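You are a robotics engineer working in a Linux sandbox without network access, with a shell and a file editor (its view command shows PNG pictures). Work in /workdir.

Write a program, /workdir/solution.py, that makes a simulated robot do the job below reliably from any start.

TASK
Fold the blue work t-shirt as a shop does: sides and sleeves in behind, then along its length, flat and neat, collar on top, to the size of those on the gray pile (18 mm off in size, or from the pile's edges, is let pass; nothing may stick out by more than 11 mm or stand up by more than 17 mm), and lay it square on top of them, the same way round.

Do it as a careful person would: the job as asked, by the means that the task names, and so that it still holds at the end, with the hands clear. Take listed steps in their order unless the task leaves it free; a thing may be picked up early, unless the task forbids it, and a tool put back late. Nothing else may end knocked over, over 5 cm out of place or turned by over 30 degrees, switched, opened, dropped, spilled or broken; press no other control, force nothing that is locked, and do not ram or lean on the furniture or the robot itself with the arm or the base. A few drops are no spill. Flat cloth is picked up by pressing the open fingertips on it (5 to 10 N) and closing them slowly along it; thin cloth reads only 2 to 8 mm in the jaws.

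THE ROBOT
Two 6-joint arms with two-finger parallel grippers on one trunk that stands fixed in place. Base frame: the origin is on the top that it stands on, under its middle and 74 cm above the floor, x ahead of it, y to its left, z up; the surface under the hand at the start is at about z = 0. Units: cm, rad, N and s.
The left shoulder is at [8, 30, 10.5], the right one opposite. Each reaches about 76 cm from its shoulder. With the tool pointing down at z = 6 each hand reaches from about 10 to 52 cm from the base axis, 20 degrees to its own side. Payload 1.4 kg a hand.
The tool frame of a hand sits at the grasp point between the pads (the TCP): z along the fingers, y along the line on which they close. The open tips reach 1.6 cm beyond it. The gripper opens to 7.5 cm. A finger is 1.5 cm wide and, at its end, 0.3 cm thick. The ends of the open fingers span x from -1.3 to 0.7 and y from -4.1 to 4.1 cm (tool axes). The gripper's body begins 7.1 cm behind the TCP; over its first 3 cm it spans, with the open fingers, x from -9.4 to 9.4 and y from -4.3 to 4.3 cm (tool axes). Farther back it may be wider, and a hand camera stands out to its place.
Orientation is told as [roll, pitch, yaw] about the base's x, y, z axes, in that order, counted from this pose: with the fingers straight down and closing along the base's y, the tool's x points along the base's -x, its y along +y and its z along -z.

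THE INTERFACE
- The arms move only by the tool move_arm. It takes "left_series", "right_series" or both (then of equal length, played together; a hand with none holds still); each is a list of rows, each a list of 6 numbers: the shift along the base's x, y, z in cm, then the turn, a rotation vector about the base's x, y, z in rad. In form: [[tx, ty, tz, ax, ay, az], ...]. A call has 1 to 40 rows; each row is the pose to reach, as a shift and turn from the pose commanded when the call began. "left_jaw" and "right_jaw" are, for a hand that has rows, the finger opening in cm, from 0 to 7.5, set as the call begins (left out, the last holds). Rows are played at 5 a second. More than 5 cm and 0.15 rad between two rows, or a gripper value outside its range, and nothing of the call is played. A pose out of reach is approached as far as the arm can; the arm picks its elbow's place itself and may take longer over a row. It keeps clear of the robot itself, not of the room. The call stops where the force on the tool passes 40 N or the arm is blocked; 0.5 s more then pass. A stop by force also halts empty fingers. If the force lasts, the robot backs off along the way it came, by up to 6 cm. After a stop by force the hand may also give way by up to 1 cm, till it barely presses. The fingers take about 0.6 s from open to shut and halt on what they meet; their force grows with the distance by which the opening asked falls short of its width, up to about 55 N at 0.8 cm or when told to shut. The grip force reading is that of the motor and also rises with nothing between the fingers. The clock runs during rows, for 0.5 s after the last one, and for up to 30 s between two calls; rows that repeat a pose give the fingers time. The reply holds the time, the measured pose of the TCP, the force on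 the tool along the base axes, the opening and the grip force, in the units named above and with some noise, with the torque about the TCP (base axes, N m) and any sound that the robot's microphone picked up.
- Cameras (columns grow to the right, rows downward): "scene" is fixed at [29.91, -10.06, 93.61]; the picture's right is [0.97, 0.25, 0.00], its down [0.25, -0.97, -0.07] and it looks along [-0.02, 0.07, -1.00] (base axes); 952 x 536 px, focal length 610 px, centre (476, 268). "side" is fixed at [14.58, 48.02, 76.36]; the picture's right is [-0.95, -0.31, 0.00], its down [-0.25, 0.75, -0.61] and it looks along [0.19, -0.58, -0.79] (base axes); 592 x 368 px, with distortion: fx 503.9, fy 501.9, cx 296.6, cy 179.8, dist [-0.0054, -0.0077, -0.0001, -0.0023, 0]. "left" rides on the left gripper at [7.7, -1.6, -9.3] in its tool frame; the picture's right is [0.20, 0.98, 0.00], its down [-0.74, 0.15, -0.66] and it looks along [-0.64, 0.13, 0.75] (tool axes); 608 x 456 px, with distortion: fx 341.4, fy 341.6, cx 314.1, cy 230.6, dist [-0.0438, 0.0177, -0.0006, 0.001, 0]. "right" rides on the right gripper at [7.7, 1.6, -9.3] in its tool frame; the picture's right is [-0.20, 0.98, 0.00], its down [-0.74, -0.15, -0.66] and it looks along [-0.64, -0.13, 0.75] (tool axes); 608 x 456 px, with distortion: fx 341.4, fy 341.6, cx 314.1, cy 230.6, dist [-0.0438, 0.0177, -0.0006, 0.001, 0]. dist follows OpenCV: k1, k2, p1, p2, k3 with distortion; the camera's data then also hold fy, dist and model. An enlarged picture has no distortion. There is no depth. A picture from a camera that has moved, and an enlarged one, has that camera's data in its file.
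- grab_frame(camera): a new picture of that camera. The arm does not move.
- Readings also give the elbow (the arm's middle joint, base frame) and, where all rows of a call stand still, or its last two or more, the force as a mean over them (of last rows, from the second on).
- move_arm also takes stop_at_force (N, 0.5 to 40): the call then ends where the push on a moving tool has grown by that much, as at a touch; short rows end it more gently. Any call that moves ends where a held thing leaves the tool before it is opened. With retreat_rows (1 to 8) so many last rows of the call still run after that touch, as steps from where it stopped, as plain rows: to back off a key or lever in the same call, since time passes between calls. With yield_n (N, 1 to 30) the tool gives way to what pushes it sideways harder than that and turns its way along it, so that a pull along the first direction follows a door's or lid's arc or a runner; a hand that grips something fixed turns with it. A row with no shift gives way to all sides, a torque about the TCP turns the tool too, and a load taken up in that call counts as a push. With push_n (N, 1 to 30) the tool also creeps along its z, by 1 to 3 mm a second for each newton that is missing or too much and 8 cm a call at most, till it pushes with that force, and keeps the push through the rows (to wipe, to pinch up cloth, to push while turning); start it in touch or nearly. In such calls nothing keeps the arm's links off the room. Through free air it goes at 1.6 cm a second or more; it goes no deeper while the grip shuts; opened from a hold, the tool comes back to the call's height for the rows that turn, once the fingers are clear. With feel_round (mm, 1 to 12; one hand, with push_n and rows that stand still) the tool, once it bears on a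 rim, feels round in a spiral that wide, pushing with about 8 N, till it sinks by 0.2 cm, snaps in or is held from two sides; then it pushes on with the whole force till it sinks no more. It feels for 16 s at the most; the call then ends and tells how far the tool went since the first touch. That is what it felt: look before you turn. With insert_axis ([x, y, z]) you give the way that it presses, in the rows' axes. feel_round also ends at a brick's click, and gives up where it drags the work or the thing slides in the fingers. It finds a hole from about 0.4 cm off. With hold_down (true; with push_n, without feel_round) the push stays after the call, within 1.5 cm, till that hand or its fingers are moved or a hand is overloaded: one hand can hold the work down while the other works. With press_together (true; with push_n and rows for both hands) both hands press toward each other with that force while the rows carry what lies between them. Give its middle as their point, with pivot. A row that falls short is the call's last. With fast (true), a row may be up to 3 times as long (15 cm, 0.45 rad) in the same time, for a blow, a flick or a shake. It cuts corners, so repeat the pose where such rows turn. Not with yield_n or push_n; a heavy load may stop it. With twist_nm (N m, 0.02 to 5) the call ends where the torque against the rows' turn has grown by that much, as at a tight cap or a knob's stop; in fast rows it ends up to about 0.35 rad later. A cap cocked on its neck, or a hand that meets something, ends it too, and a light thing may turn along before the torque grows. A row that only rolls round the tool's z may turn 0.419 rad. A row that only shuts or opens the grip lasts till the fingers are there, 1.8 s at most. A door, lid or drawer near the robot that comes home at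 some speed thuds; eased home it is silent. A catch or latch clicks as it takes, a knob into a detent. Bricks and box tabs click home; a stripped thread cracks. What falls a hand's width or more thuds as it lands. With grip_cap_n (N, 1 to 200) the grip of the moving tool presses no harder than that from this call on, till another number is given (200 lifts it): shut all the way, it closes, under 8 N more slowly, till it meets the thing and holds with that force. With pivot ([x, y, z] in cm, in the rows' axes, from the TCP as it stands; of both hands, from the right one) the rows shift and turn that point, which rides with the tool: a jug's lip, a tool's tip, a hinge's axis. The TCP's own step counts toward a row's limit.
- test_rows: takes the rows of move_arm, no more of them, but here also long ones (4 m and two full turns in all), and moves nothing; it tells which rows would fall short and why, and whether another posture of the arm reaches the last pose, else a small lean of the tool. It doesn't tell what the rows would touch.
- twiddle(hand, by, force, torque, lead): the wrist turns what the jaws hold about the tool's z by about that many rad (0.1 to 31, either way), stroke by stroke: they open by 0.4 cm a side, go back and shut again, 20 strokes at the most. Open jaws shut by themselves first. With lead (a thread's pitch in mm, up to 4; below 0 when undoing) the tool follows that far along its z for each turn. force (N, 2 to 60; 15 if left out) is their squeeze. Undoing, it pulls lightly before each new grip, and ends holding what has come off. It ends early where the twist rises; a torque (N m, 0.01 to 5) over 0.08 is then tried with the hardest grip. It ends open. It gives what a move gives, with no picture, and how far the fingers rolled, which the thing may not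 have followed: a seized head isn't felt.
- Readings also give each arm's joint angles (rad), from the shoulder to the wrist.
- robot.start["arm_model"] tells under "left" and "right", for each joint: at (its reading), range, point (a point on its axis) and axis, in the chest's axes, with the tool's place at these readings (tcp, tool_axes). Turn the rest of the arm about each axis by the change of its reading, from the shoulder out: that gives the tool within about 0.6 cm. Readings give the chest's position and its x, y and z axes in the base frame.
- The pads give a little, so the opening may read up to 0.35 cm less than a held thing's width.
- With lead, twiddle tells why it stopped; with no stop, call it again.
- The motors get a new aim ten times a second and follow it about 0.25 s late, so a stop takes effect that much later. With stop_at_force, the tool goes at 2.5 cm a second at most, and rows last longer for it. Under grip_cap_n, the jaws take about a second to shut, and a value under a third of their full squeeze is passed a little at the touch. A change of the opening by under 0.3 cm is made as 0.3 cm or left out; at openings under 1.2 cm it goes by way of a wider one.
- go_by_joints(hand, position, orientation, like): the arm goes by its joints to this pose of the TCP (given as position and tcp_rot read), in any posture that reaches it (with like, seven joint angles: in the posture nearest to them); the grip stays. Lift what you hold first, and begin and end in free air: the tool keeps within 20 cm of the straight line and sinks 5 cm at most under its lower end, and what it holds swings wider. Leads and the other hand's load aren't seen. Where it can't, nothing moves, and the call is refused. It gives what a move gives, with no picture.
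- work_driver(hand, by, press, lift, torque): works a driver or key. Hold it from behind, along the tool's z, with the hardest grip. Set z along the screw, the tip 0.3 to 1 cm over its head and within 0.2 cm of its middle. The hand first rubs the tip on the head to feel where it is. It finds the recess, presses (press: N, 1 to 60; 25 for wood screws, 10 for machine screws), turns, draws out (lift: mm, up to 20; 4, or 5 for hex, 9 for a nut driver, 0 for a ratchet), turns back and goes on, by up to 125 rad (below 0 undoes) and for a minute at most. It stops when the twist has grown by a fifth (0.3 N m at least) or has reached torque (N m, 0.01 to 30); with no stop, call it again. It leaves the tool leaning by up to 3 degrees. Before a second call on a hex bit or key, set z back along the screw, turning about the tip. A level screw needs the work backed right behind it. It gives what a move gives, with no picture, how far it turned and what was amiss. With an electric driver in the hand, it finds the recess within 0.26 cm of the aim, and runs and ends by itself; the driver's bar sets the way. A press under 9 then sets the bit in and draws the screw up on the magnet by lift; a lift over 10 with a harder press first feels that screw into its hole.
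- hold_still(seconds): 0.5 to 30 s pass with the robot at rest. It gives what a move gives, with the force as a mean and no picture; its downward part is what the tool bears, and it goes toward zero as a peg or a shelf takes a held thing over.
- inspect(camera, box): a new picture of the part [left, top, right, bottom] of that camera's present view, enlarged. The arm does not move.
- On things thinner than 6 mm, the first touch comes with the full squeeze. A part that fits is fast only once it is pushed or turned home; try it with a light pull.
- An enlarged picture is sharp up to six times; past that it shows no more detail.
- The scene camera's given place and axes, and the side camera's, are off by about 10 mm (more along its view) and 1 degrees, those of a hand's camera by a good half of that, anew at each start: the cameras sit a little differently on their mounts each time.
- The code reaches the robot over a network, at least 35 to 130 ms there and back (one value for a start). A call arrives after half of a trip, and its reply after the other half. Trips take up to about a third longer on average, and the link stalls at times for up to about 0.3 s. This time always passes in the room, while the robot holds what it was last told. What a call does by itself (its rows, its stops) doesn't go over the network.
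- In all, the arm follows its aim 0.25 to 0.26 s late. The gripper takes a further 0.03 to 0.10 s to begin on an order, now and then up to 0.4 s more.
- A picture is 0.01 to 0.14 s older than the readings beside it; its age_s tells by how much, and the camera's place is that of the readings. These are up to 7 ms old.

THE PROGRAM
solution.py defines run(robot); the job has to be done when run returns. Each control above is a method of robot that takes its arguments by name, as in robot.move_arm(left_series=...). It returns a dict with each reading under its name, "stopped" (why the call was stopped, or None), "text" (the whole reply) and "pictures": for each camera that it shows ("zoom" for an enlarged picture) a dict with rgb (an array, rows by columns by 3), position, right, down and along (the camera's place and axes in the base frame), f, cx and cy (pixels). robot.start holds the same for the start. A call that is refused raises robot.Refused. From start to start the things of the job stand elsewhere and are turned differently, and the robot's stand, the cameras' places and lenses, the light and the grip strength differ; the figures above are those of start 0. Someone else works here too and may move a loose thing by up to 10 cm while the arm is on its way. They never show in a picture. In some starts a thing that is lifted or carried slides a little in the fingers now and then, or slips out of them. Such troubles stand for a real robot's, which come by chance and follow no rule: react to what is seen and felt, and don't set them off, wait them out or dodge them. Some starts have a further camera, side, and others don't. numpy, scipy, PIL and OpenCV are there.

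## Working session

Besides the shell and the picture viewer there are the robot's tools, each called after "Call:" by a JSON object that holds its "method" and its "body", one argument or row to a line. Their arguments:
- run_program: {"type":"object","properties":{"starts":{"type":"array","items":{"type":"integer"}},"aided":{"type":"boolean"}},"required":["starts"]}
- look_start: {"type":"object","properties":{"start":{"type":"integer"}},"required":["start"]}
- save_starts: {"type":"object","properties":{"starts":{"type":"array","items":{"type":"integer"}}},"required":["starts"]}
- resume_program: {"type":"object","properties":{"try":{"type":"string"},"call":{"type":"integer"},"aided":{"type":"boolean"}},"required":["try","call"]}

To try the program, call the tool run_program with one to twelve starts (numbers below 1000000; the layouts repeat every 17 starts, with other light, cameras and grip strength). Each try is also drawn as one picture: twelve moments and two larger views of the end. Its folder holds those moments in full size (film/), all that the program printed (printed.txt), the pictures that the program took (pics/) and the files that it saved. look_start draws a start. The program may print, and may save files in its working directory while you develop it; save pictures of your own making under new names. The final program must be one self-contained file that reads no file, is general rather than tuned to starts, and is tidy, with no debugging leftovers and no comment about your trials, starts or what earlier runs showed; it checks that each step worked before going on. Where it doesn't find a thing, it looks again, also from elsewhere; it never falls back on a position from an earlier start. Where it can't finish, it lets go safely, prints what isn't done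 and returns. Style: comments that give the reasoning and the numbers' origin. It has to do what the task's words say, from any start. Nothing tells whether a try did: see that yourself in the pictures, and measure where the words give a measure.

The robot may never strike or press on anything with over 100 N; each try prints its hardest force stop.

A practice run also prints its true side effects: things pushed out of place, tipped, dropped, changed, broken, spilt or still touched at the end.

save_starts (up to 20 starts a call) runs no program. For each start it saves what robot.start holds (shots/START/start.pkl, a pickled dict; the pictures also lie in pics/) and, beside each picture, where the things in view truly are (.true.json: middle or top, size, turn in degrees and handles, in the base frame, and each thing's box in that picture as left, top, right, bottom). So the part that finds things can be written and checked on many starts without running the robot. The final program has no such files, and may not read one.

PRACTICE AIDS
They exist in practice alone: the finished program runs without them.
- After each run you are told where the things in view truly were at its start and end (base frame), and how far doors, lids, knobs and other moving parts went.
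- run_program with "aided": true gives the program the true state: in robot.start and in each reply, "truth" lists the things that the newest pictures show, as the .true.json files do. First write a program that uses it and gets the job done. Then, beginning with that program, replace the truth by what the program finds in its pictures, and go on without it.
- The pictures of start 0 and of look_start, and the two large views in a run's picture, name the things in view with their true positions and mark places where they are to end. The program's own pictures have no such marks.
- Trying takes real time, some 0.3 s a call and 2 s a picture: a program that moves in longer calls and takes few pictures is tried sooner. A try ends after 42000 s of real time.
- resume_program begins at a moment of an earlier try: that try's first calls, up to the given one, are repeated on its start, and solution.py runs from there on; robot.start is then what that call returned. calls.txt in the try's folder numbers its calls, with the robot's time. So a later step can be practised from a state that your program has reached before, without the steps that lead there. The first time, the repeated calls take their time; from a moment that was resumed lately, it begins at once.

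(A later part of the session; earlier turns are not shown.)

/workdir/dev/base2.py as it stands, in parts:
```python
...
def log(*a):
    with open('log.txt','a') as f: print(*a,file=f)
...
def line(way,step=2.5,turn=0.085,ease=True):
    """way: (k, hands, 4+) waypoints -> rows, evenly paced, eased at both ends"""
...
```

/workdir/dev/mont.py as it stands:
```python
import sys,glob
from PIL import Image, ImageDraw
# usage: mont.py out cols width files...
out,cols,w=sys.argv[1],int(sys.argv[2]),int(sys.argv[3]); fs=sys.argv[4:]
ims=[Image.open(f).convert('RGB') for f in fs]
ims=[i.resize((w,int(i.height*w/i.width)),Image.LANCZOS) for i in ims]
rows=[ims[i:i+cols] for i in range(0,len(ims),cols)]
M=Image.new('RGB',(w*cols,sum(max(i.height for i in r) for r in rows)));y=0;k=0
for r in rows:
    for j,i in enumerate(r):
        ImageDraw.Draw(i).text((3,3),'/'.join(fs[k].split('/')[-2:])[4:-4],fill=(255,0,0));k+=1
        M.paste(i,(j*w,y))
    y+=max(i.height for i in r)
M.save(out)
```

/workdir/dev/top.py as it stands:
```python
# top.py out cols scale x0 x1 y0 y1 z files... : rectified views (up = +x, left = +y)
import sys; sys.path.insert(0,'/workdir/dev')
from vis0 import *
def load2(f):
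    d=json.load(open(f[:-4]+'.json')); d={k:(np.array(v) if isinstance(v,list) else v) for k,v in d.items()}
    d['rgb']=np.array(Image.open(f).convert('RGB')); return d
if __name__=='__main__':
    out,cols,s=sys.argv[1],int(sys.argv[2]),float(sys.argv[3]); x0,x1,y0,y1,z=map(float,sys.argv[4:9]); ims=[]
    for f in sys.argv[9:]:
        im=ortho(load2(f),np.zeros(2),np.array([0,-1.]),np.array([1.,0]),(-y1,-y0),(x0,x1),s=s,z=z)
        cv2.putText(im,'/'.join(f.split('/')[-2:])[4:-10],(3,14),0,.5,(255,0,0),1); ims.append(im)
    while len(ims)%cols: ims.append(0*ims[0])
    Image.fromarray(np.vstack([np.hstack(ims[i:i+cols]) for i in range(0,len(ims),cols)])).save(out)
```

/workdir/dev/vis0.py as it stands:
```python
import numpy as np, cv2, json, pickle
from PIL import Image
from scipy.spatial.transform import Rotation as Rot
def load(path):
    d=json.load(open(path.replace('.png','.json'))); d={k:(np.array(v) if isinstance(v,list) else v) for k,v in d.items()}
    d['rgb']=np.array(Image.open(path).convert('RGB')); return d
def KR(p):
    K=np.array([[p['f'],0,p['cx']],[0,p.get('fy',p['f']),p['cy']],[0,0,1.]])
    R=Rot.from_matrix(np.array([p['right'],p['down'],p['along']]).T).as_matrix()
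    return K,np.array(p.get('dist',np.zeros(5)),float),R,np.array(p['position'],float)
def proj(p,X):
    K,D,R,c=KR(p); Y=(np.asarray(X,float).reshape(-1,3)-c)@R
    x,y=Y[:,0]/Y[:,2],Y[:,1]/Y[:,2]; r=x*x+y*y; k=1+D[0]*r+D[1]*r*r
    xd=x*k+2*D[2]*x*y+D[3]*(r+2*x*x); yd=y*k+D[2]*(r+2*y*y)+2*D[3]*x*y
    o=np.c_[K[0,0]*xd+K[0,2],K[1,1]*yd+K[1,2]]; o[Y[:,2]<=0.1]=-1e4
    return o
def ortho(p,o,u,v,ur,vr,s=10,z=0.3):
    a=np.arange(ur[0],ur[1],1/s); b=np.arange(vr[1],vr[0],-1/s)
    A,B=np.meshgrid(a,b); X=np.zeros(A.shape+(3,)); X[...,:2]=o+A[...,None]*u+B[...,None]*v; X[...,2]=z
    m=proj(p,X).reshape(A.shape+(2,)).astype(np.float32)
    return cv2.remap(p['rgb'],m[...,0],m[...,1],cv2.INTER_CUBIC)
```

View /tmp/a.png

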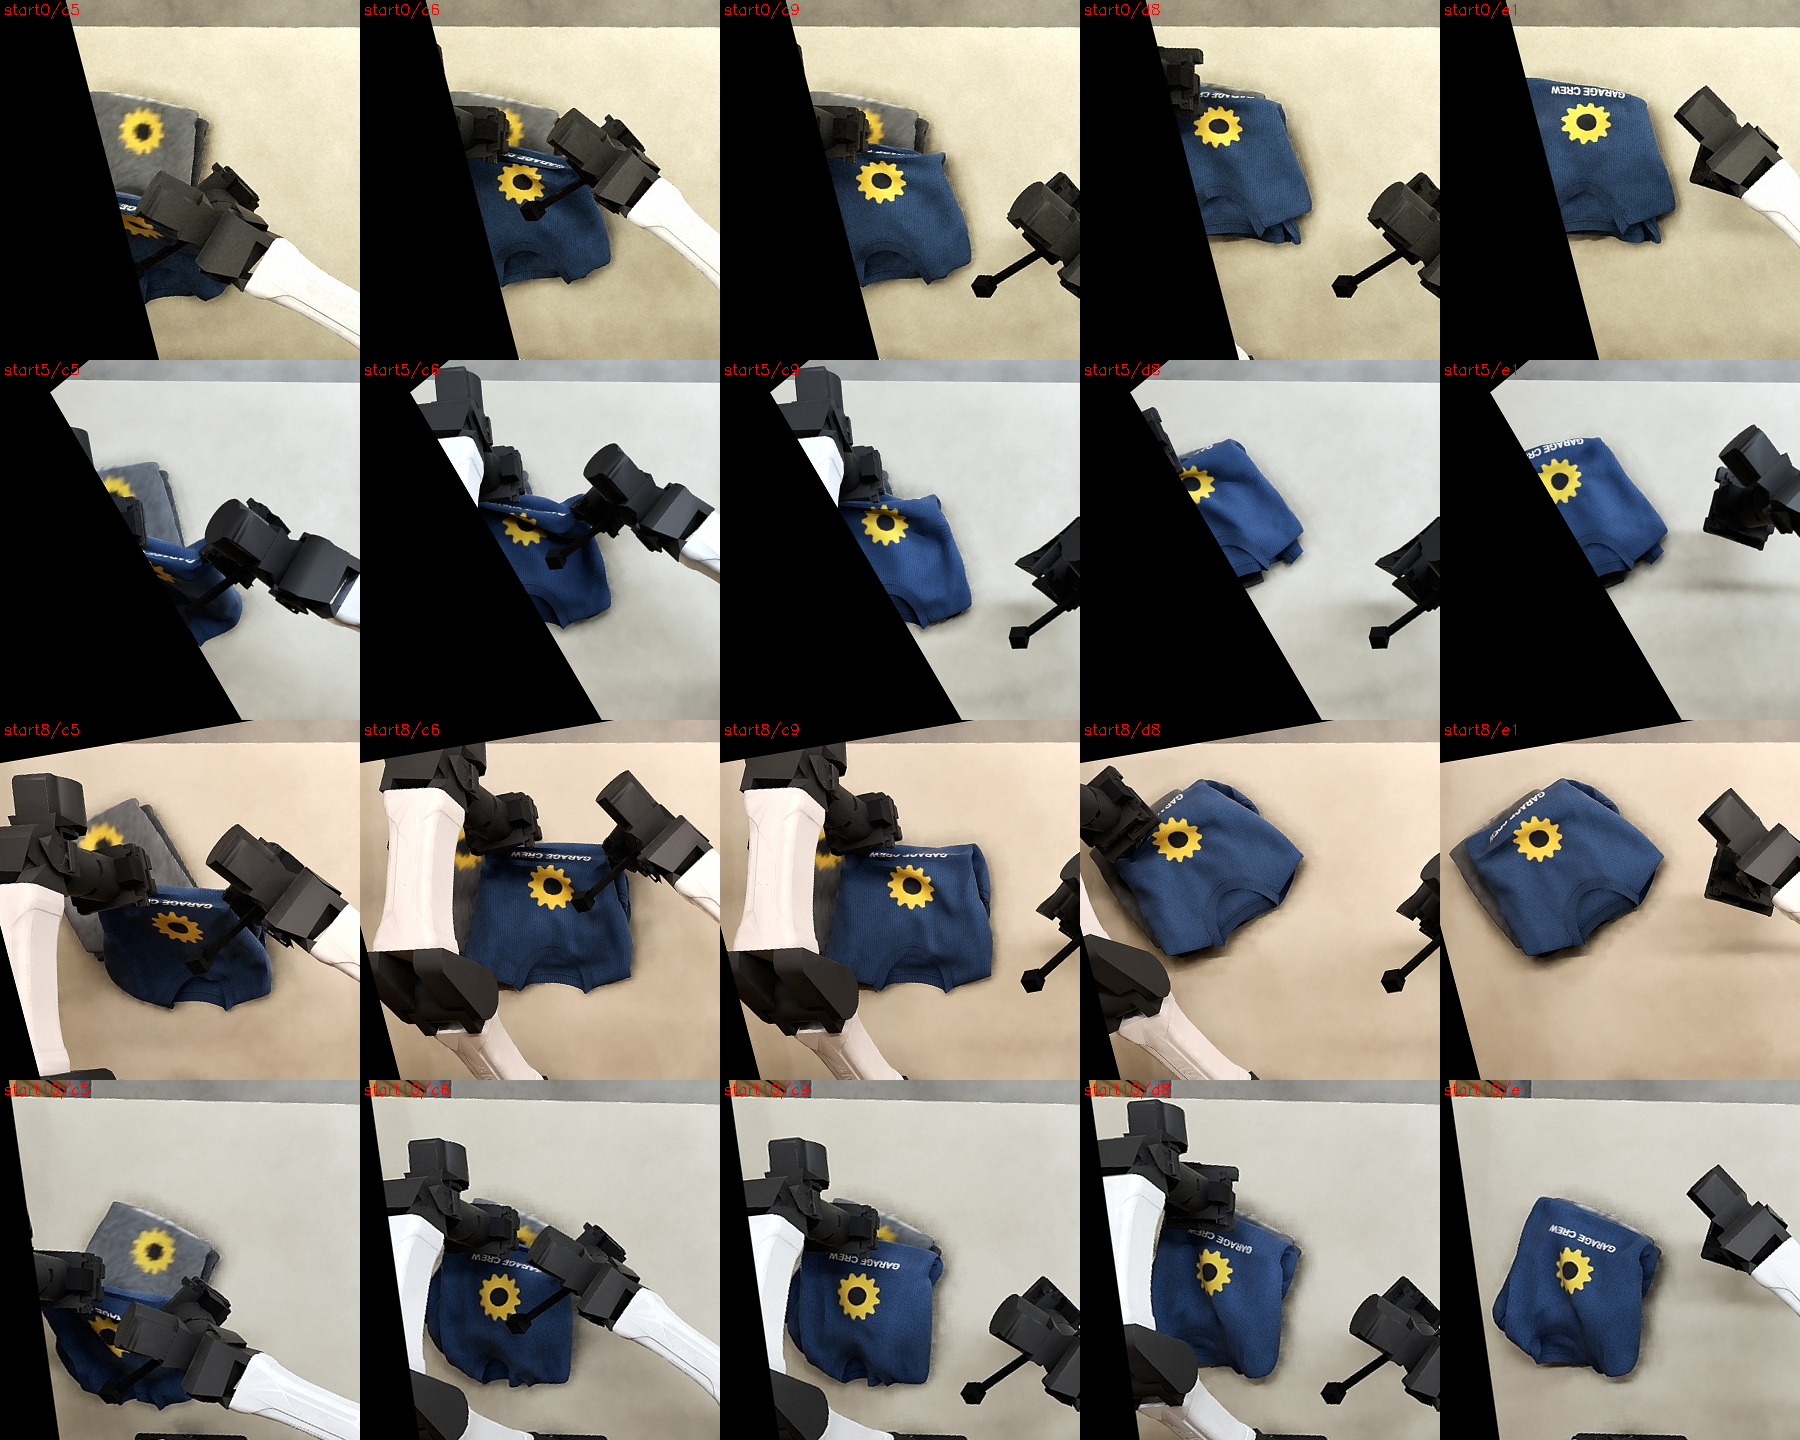

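View /tmp/b.png

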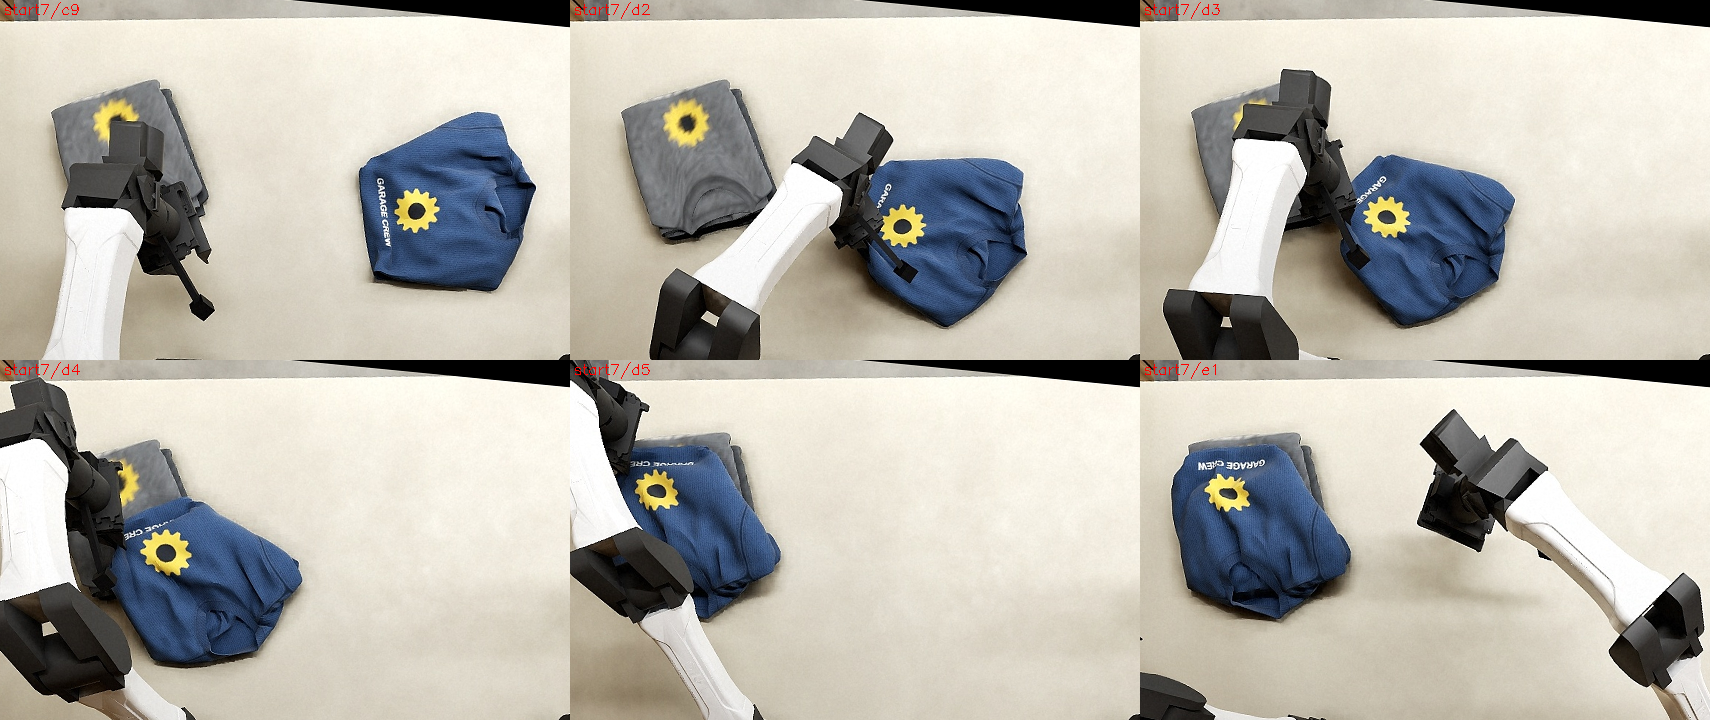

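```bash
cd /workdir; python3 - <<'E'
import json,re,numpy as np
np.set_printoptions(suppress=True,precision=1,linewidth=200)
for s in [0,5,7,8,10]:
    L=open(f'runs/005_start{s}/log.txt').read().split('\n'); print(s)
    for l in L:
        m=re.match(r'\s+TRUTH (\w+) \d+ (.*)',l)
        if m and m[1] in('a9','b9','c1','c2','c3','c4','c5','c6','c9','d8','e0','f0','f1','e1'):
            t=json.loads(m[2]); c=np.array(t['own_corners']); n=np.array(t['neck']); u=c[0]-c[1]; u[2]=0; u/=np.linalg.norm(u); v=np.array([u[1],-u[0],0]); B=np.array([u,v,[0,0,1]]); o=n*[1,1,0]
            q=(c-o)@B.T
            print('   ',m[1],'hemgap %.1f'%np.linalg.norm(c[0]-c[1]),'farhem',q[0],'nearhem',q[1],'nearsl',q[2],'farsl',q[3],'neckz',n[2],'top',t['top_z'])
E
python3 dev/mont.py /tmp/a.png 4 460 runs/005_start{5,10}/{c2,c3,c4,c5}_side.jpg runs/005_start{0,7}/{c2,c3,c4,c5}_side.jpg  runs/005_start{0,5,8,10}/e0_left.jpg runs/005_start{0,5,8,10}/e1_right.jpg
```

```text
0
    a9 hemgap 20.3 farhem [ 21.8 -45.2   1.1] nearhem [  1.5 -45.2   0.8] nearsl [-2.8 -5.7  0.1] farsl [28.  -5.6  0.2] neckz 0.5 top 3.0
    b9 hemgap 7.1 farhem [ 13.4 -45.5   0.2] nearhem [  6.4 -45.5   0.9] nearsl [-4.6 -7.6  0.1] farsl [ 5.1 -4.7  0.1] neckz 0.2 top 3.4
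    c1 hemgap 7.8 farhem [ 12.2 -43.1   0.2] nearhem [  4.4 -43.1   0.8] nearsl [-5.1 -7.3  0.1] farsl [ 5.1 -4.5  0.1] neckz 0.2 top 3.6
    c2 hemgap 7.5 farhem [  6.  -32.7   0.2] nearhem [ -1.4 -32.7   0.8] nearsl [-7.4 -7.1  0.1] farsl [ 5.9 -7.4  0.1] neckz 0.2 top 14.8
    c3 hemgap 18.5 farhem [ 6.4 -7.7  0.2] nearhem [-12.1  -7.7   0.9] nearsl [-8.3 -6.   4.9] farsl [-0.5 -5.2  5.4] neckz 3.3 top 25.3
    c4 hemgap 23.2 farhem [ 6.9 -6.8  1. ] nearhem [-15.9  -6.8   5.1] nearsl [-6.5 -5.   8.1] farsl [ 0.2 -3.6  7.5] neckz 5.6 top 28.2
    c5 hemgap 21.6 farhem [ 5.2 -3.6  0.2] nearhem [-16.5  -3.6   0.2] nearsl [-7.4 -5.2  1. ] farsl [ 0.4 -4.4  1. ] neckz 0.3 top 17.2
    c6 hemgap 22.5 farhem [ 7.3 -1.7  0.3] nearhem [-15.2  -1.7   0.2] nearsl [-6.3 -3.3  3. ] farsl [ 1.  -3.6  1.4] neckz 1.4 top 8.3
    c9 hemgap 22.7 farhem [ 7.4 -1.7  0.2] nearhem [-15.2  -1.7   0.2] nearsl [-6.3 -3.4  3.1] farsl [ 0.9 -3.5  1.5] neckz 1.3 top 8.4
    d8 hemgap 24.8 farhem [10.5 -0.1  0.8] nearhem [-14.   -0.1   4.3] nearsl [-6.1 -4.   5.5] farsl [ 1.9 -2.8  4.8] neckz 4.4 top 7.7
    e0 hemgap 24.8 farhem [10.5 -0.1  0.8] nearhem [-14.   -0.1   4.3] nearsl [-6.1 -4.   5.5] farsl [ 1.9 -2.8  4.8] neckz 4.4 top 7.7
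    f0 hemgap 24.8 farhem [10.5 -0.1  0.8] nearhem [-14.   -0.1   4.3] nearsl [-6.1 -4.   5.5] farsl [ 1.8 -3.   4.8] neckz 4.7 top 7.5
    f1 hemgap 24.8 farhem [10.2  0.2  0.6] nearhem [-14.4   0.2   4.3] nearsl [-6.4 -3.9  5.4] farsl [ 1.7 -2.8  4.9] neckz 4.7 top 7.4
    e1 hemgap 24.8 farhem [10.2  0.2  0.6] nearhem [-14.4   0.2   4.3] nearsl [-6.4 -3.9  5.4] farsl [ 1.7 -2.8  4.9] neckz 4.7 top 7.4
5
    a9 hemgap 21.6 farhem [  3.1 -47.7   0.2] nearhem [-18.6 -47.7   0.2] nearsl [-27.7  -8.8   0.2] farsl [-2.  -8.4  0.1] neckz 0.2 top 2.2
    b9 hemgap 8.1 farhem [  3.  -47.1   0.2] nearhem [ -5.1 -47.1   0.2] nearsl [-2.1 -7.   0.1] farsl [ -1.6 -10.2   0.1] neckz 0.2 top 2.9
    c1 hemgap 8.3 farhem [  8.3 -43.8   0.2] nearhem [ -0.  -43.8   0.2] nearsl [-1.2 -7.1  0.1] farsl [ -0.3 -10.2   0.1] neckz 0.2 top 3.1
    c2 hemgap 8.0 farhem [  6.5 -30.1   0.2] nearhem [ -1.5 -30.1   0.2] nearsl [-4.4 -9.   0.1] farsl [  2.  -11.2   0.1] neckz 0.2 top 15.1
    c3 hemgap 18.0 farhem [13.3 -5.6  2.7] nearhem [-4.6 -5.6  1.1] nearsl [-5.2 -4.1  4.9] farsl [ 3.3 -2.9  8.6] neckz 4.2 top 25.8
    c4 hemgap 20.6 farhem [ 8.5 -5.6  2.9] nearhem [-12.1  -5.6   3.3] nearsl [-10.9  -4.6   6.4] farsl [ 1.9 -1.4  9.1] neckz 4.9 top 27.1
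    c5 hemgap 23.7 farhem [10.4 -2.7  0.5] nearhem [-13.3  -2.7   0.1] nearsl [-11.3  -1.9   1.2] farsl [ 2.2 -5.2  1.4] neckz 0.2 top 17.2
    c6 hemgap 22.2 farhem [10.5 -0.2  0.7] nearhem [-11.4  -0.2   4. ] nearsl [-10.6  -1.6   4.6] farsl [ 3.  -4.1  2.5] neckz 0.8 top 8.7
    c9 hemgap 22.2 farhem [10.5 -0.1  0.6] nearhem [-11.4  -0.1   4. ] nearsl [-10.6  -1.6   4.6] farsl [ 3.  -4.   2.6] neckz 0.8 top 7.8
    d8 hemgap 21.7 farhem [ 9.9 -0.1  1.2] nearhem [-11.3  -0.1   5.7] nearsl [-10.8  -1.6   5.3] farsl [ 2.9 -4.2  4.8] neckz 4.7 top 7.8
    e0 hemgap 21.7 farhem [ 9.8 -0.2  1.2] nearhem [-11.4  -0.2   5.7] nearsl [-10.9  -1.7   5.3] farsl [ 2.8 -4.2  4.8] neckz 4.7 top 7.7
    f0 hemgap 21.5 farhem [ 9.8 -0.2  1.2] nearhem [-11.3  -0.2   5.7] nearsl [-10.8  -1.7   5.3] farsl [ 2.9 -4.3  4.8] neckz 4.7 top 7.5
    f1 hemgap 21.6 farhem [ 9.6 -0.1  1.2] nearhem [-11.5  -0.1   5.7] nearsl [-11.   -1.6   5.2] farsl [ 2.8 -4.1  4.7] neckz 4.6 top 7.4
    e1 hemgap 21.6 farhem [ 9.6 -0.1  1.2] nearhem [-11.5  -0.1   5.7] nearsl [-11.   -1.6   5.2] farsl [ 2.8 -4.1  4.7] neckz 4.6 top 7.4
7
    a9 hemgap 18.1 farhem [ 21.3 -45.2   1. ] nearhem [  3.3 -45.2   1.3] nearsl [-1.6 -6.7  0.1] farsl [27.3 -6.   0.3] neckz 0.2 top 3.3
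    b9 hemgap 5.1 farhem [ 17.7 -43.1   0.2] nearhem [ 12.6 -43.1   1.3] nearsl [-2.7 -7.7  0.1] farsl [ 3.7 -4.4  0.1] neckz 0.2 top 3.3
    c1 hemgap 6.9 farhem [ 10.2 -42.6   0.2] nearhem [  3.4 -42.6   1.3] nearsl [-3.7 -7.2  0.1] farsl [ 3.1 -4.7  0.1] neckz 0.2 top 3.3
    c2 hemgap 7.9 farhem [ 10.9 -33.4   0.2] nearhem [  3.  -33.4   1. ] nearsl [-4.  -8.7  0.1] farsl [ 3.9 -5.   0.1] neckz 0.2 top 14.7
    c3 hemgap 18.0 farhem [ 11.7 -10.    1.1] nearhem [ -6.2 -10.    2.4] nearsl [-2.6 -6.1  5.9] farsl [ 13.9 -10.2   2.3] neckz 0.2 top 25.9
    c4 hemgap 18.6 farhem [12.  -9.6  0.1] nearhem [-6.6 -9.6  0.3] nearsl [ -3.2 -10.5   2. ] farsl [14.5 -7.7  0.1] neckz 0.5 top 16.6
    c5 hemgap 19.2 farhem [11.9 -7.1  0.1] nearhem [-7.3 -7.1  1. ] nearsl [-3.4 -7.9  2. ] farsl [14.4 -6.3  0.1] neckz 2.9 top 4.5
    c9 hemgap 19.2 farhem [12.  -7.3  0.1] nearhem [-7.2 -7.3  0.9] nearsl [-3.3 -8.1  2. ] farsl [14.5 -6.5  0.1] neckz 2.5 top 4.5
    d8 hemgap 19.3 farhem [12.3 -6.2  2.6] nearhem [-7.  -6.2  3.2] nearsl [-3.4 -7.8  5.7] farsl [14.8 -7.3  1.5] neckz 1.7 top 8.0
    e0 hemgap 19.3 farhem [12.4 -6.1  2.6] nearhem [-7.  -6.1  3.2] nearsl [-3.4 -7.8  5.7] farsl [14.9 -7.3  1.5] neckz 1.6 top 8.0
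    e1 hemgap 19.3 farhem [12.4 -6.1  2.6] nearhem [-7.  -6.1  3.2] nearsl [-3.4 -7.8  5.7] farsl [14.9 -7.3  1.5] neckz 1.6 top 8.0
8
    a9 hemgap 22.7 farhem [ 19.5 -47.6   0.2] nearhem [ -3.1 -47.6   0.4] nearsl [ 5.9 -8.6  0.1] farsl [27.7 -8.8  0.2] neckz 0.2 top 1.8
    b9 hemgap 7.2 farhem [  2.2 -46.8   0.2] nearhem [ -5.  -46.8   0.4] nearsl [ 4.9 -8.8  0.1] farsl [-2.5 -8.5  0.5] neckz 0.2 top 3.4
    c1 hemgap 7.8 farhem [  3.9 -44.2   0.2] nearhem [ -3.9 -44.2   0.4] nearsl [ 5.6 -8.5  0.1] farsl [-1.9 -8.6  0.5] neckz 0.2 top 3.3
    c2 hemgap 7.7 farhem [  4.6 -33.5   0.2] nearhem [ -3.1 -33.5   0.4] nearsl [  4.  -11.5   0.1] farsl [ -3.6 -10.1   0.5] neckz 0.2 top 14.2
    c3 hemgap 15.3 farhem [11.5 -6.   2.5] nearhem [-3.8 -6.   1. ] nearsl [ 1.7 -3.8  5.3] farsl [ 1.8 -3.4  5.6] neckz 1.0 top 24.8
    c4 hemgap 23.0 farhem [10.6 -5.5  2.7] nearhem [-12.3  -5.5   4.3] nearsl [-5.8 -2.2  5.7] farsl [ 1.6 -2.7  7.4] neckz 3.1 top 27.0
    c5 hemgap 21.6 farhem [10.2 -6.   0.2] nearhem [-11.5  -6.    0.2] nearsl [-4.6 -2.5  1.3] farsl [ 1.7 -6.1  1.3] neckz 0.2 top 16.5
    c6 hemgap 20.8 farhem [11.  -3.   0.2] nearhem [-9.6 -3.   2.5] nearsl [-4.3 -3.5  2. ] farsl [ 3.  -4.8  1.2] neckz 0.2 top 8.0
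    c9 hemgap 20.7 farhem [10.9 -2.9  0.2] nearhem [-9.6 -2.9  2.5] nearsl [-4.4 -3.4  2. ] farsl [ 2.9 -4.7  1.2] neckz 0.2 top 8.0
    d8 hemgap 22.6 farhem [12.2 -2.   1.4] nearhem [-10.   -2.    5.2] nearsl [-4.4 -2.7  5. ] farsl [ 3.  -4.   4.7] neckz 2.9 top 7.8
    e0 hemgap 22.5 farhem [12.2 -2.   1.4] nearhem [-10.1  -2.    5.2] nearsl [-4.4 -2.7  5. ] farsl [ 3.  -4.   4.7] neckz 2.8 top 7.6
    e1 hemgap 22.5 farhem [12.2 -2.   1.4] nearhem [-10.1  -2.    5.2] nearsl [-4.4 -2.7  5. ] farsl [ 3.  -4.   4.7] neckz 2.8 top 7.6
10
    a9 hemgap 22.0 farhem [  3.3 -47.7   0.2] nearhem [-18.7 -47.7   0.2] nearsl [-27.7  -8.8   0.2] farsl [ -0.2 -10.8   0.1] neckz 0.2 top 2.3
    b9 hemgap 9.3 farhem [  8.2 -45.8   0.2] nearhem [ -1.2 -45.8   0.1] nearsl [-0.9 -7.5  0.1] farsl [ 2.5 -9.6  0.1] neckz 0.2 top 3.5
    c1 hemgap 9.5 farhem [ 12.7 -42.8   0.2] nearhem [  3.2 -42.8   0.1] nearsl [-0.  -7.6  0.1] farsl [ 3.5 -9.2  0.1] neckz 0.2 top 3.5
    c2 hemgap 9.0 farhem [ 12.7 -31.3   0.2] nearhem [  3.6 -31.3   0.1] nearsl [ 0.8 -8.7  0.1] farsl [ 5.4 -9.   0.1] neckz 0.4 top 13.4
    c3 hemgap 16.7 farhem [10.2 -8.6  3.9] nearhem [-6.5 -8.6  3.9] nearsl [-3.6 -8.2  3.9] farsl [ 2.9 -5.7  6.8] neckz 1.1 top 25.2
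    c4 hemgap 24.2 farhem [11.3 -7.6  3.5] nearhem [-12.6  -7.6   7.3] nearsl [-7.6 -7.4  5.9] farsl [ 2.6 -2.5  8.2] neckz 2.9 top 28.6
    c5 hemgap 21.5 farhem [  9.7 -10.7   2.9] nearhem [-11.6 -10.7   0.2] nearsl [-7.3 -7.6  0.1] farsl [ 2.9 -6.4  2.8] neckz 0.4 top 17.7
    c6 hemgap 19.7 farhem [  9.6 -10.8   2.3] nearhem [-10.1 -10.8   2.3] nearsl [-5.9 -6.7  3.1] farsl [ 3.2 -5.1  4.2] neckz 2.2 top 9.0
    c9 hemgap 19.9 farhem [ 10.  -10.6   2.3] nearhem [ -9.9 -10.6   2.4] nearsl [-5.7 -6.5  3.1] farsl [ 3.4 -4.9  4.2] neckz 2.1 top 8.9
    d8 hemgap 22.2 farhem [11.1 -8.8  2.9] nearhem [-11.   -8.8   4.3] nearsl [-6.6 -6.1  5.3] farsl [ 5.  -4.3  4.2] neckz 2.0 top 8.7
    e0 hemgap 22.2 farhem [11.1 -8.8  2.9] nearhem [-11.   -8.8   4.3] nearsl [-6.6 -6.1  5.3] farsl [ 5.  -4.3  4.2] neckz 2.0 top 8.7
    f0 hemgap 22.1 farhem [11.2 -8.7  3. ] nearhem [-10.9  -8.7   4.3] nearsl [-6.5 -6.   5.3] farsl [ 5.1 -4.3  4.2] neckz 2.0 top 8.7
    f1 hemgap 22.2 farhem [11.1 -8.7  2.9] nearhem [-11.   -8.7   4.3] nearsl [-6.6 -6.   5.3] farsl [ 5.  -4.4  4.2] neckz 2.1 top 8.6
    e1 hemgap 22.2 farhem [11.1 -8.7  2.9] nearhem [-11.   -8.7   4.3] nearsl [-6.6 -6.   5.3] farsl [ 5.  -4.4  4.2] neckz 2.1 top 8.6
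```

View /tmp/a.png

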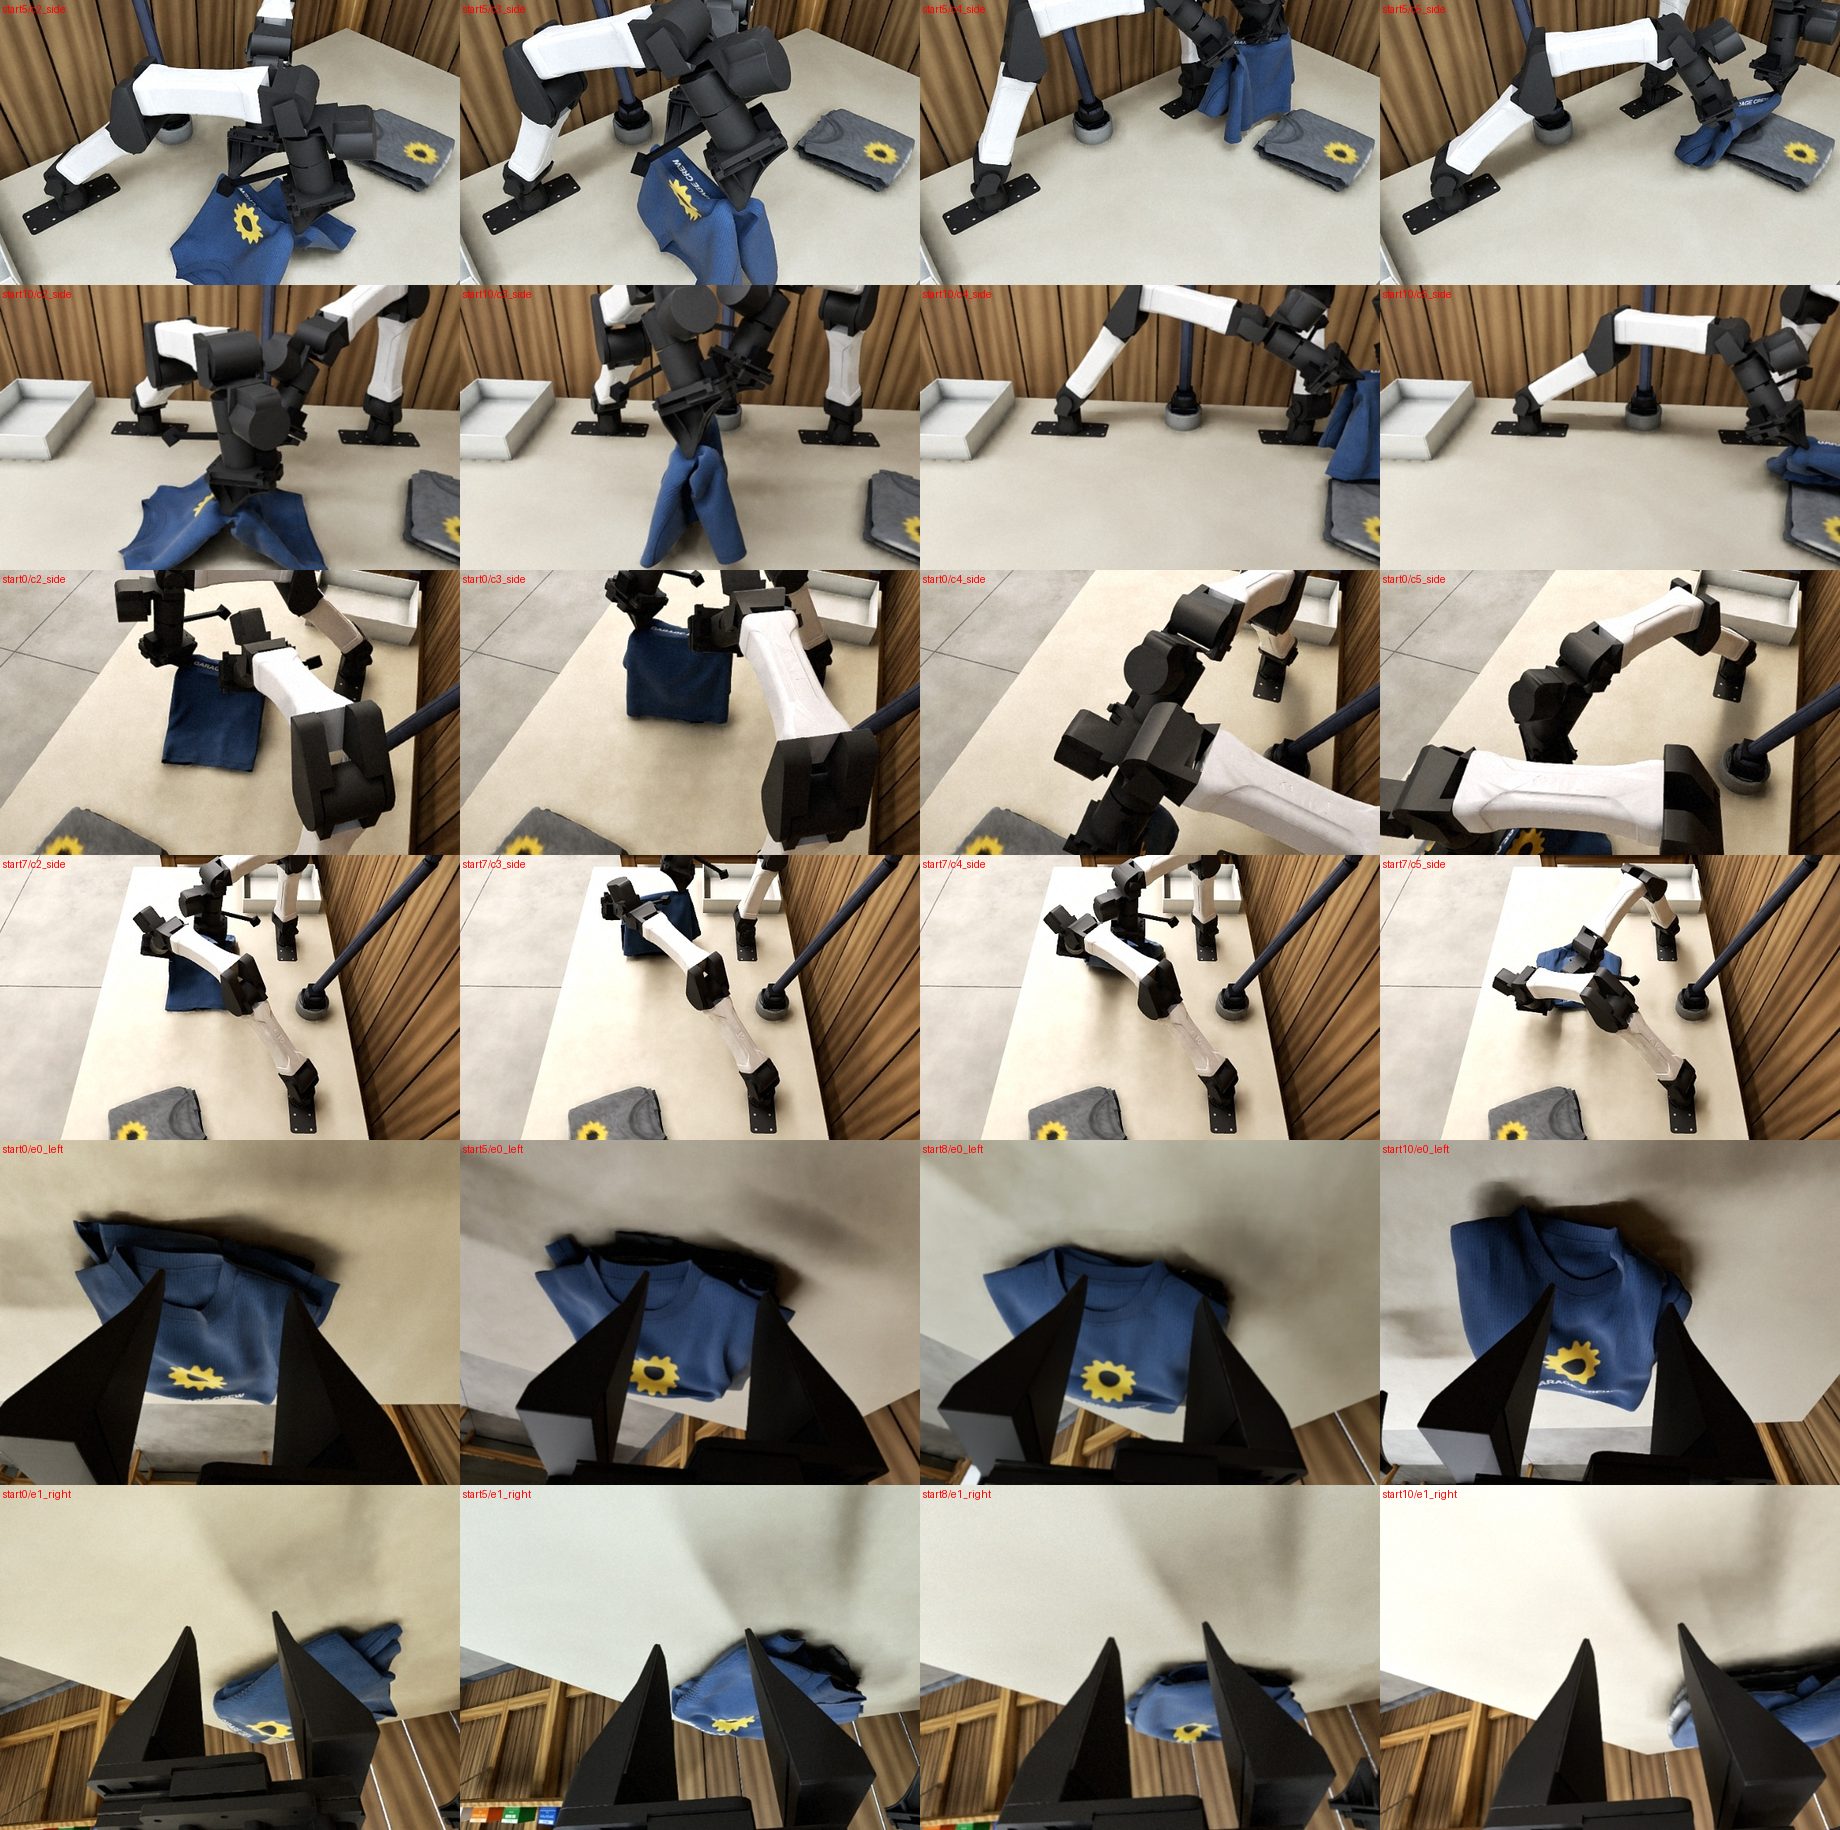

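```bash
cd /workdir; ls runs/003_start1 runs/003_start1/pics runs/005_start0/film | head -70; python3 - <<'E'
import sys; sys.path.insert(0,'/workdir/dev')
from top import *
ims=[]
for f in ['runs/005_start0/e0_left.jpg','runs/005_start0/e1_right.jpg','runs/005_start8/e1_side.jpg','runs/005_start2/e1_side.jpg']:
    ims.append(ortho(load2(f),np.zeros(2),np.array([0,-1.]),np.array([1.,0]),(-130,130),(-20,80),s=4,z=0))
for n in (3,6):
    ims.append(ortho(load(f'shots/{n}/pics/000_side.png'),np.zeros(2),np.array([0,-1.]),np.array([1.,0]),(-130,130),(-20,80),s=4,z=0))
for im in ims:
    for y in range(-120,121,20): cv2.putText(im,str(y),(int((130-y)*4),15),0,.4,(255,0,0)); cv2.line(im,((130-y)*4,0),((130-y)*4,400),(255,0,0))
Image.fromarray(np.vstack([np.hstack(ims[i:i+2]) for i in (0,2,4)])).resize((1560,900)).save('/tmp/a.png')
E
```

```text
runs/003_start1:
calls.txt
film
film.png
log.pkl
pics
printed.txt
solution.py

runs/003_start1/pics:
000_left.json
000_left.png
000_right.json
000_right.png
000_scene.json
000_scene.png
000_side.json
000_side.png
002_scene.json
002_scene.png
004_left.json
004_left.png
005_right.json
005_right.png
008_left.json
008_left.png
009_right.json
009_right.png
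011_left.json
011_left.png
012_right.json
012_right.png
013_scene.json
013_scene.png

runs/005_start0/film:
00_0s.png
01_12s.png
02_18s.png
03_31s.png
04_40s.png
05_52s.png
06_65s.png
07_68s.png
08_74s.png
09_87s.png
10_98s.png
11_103s.png
```

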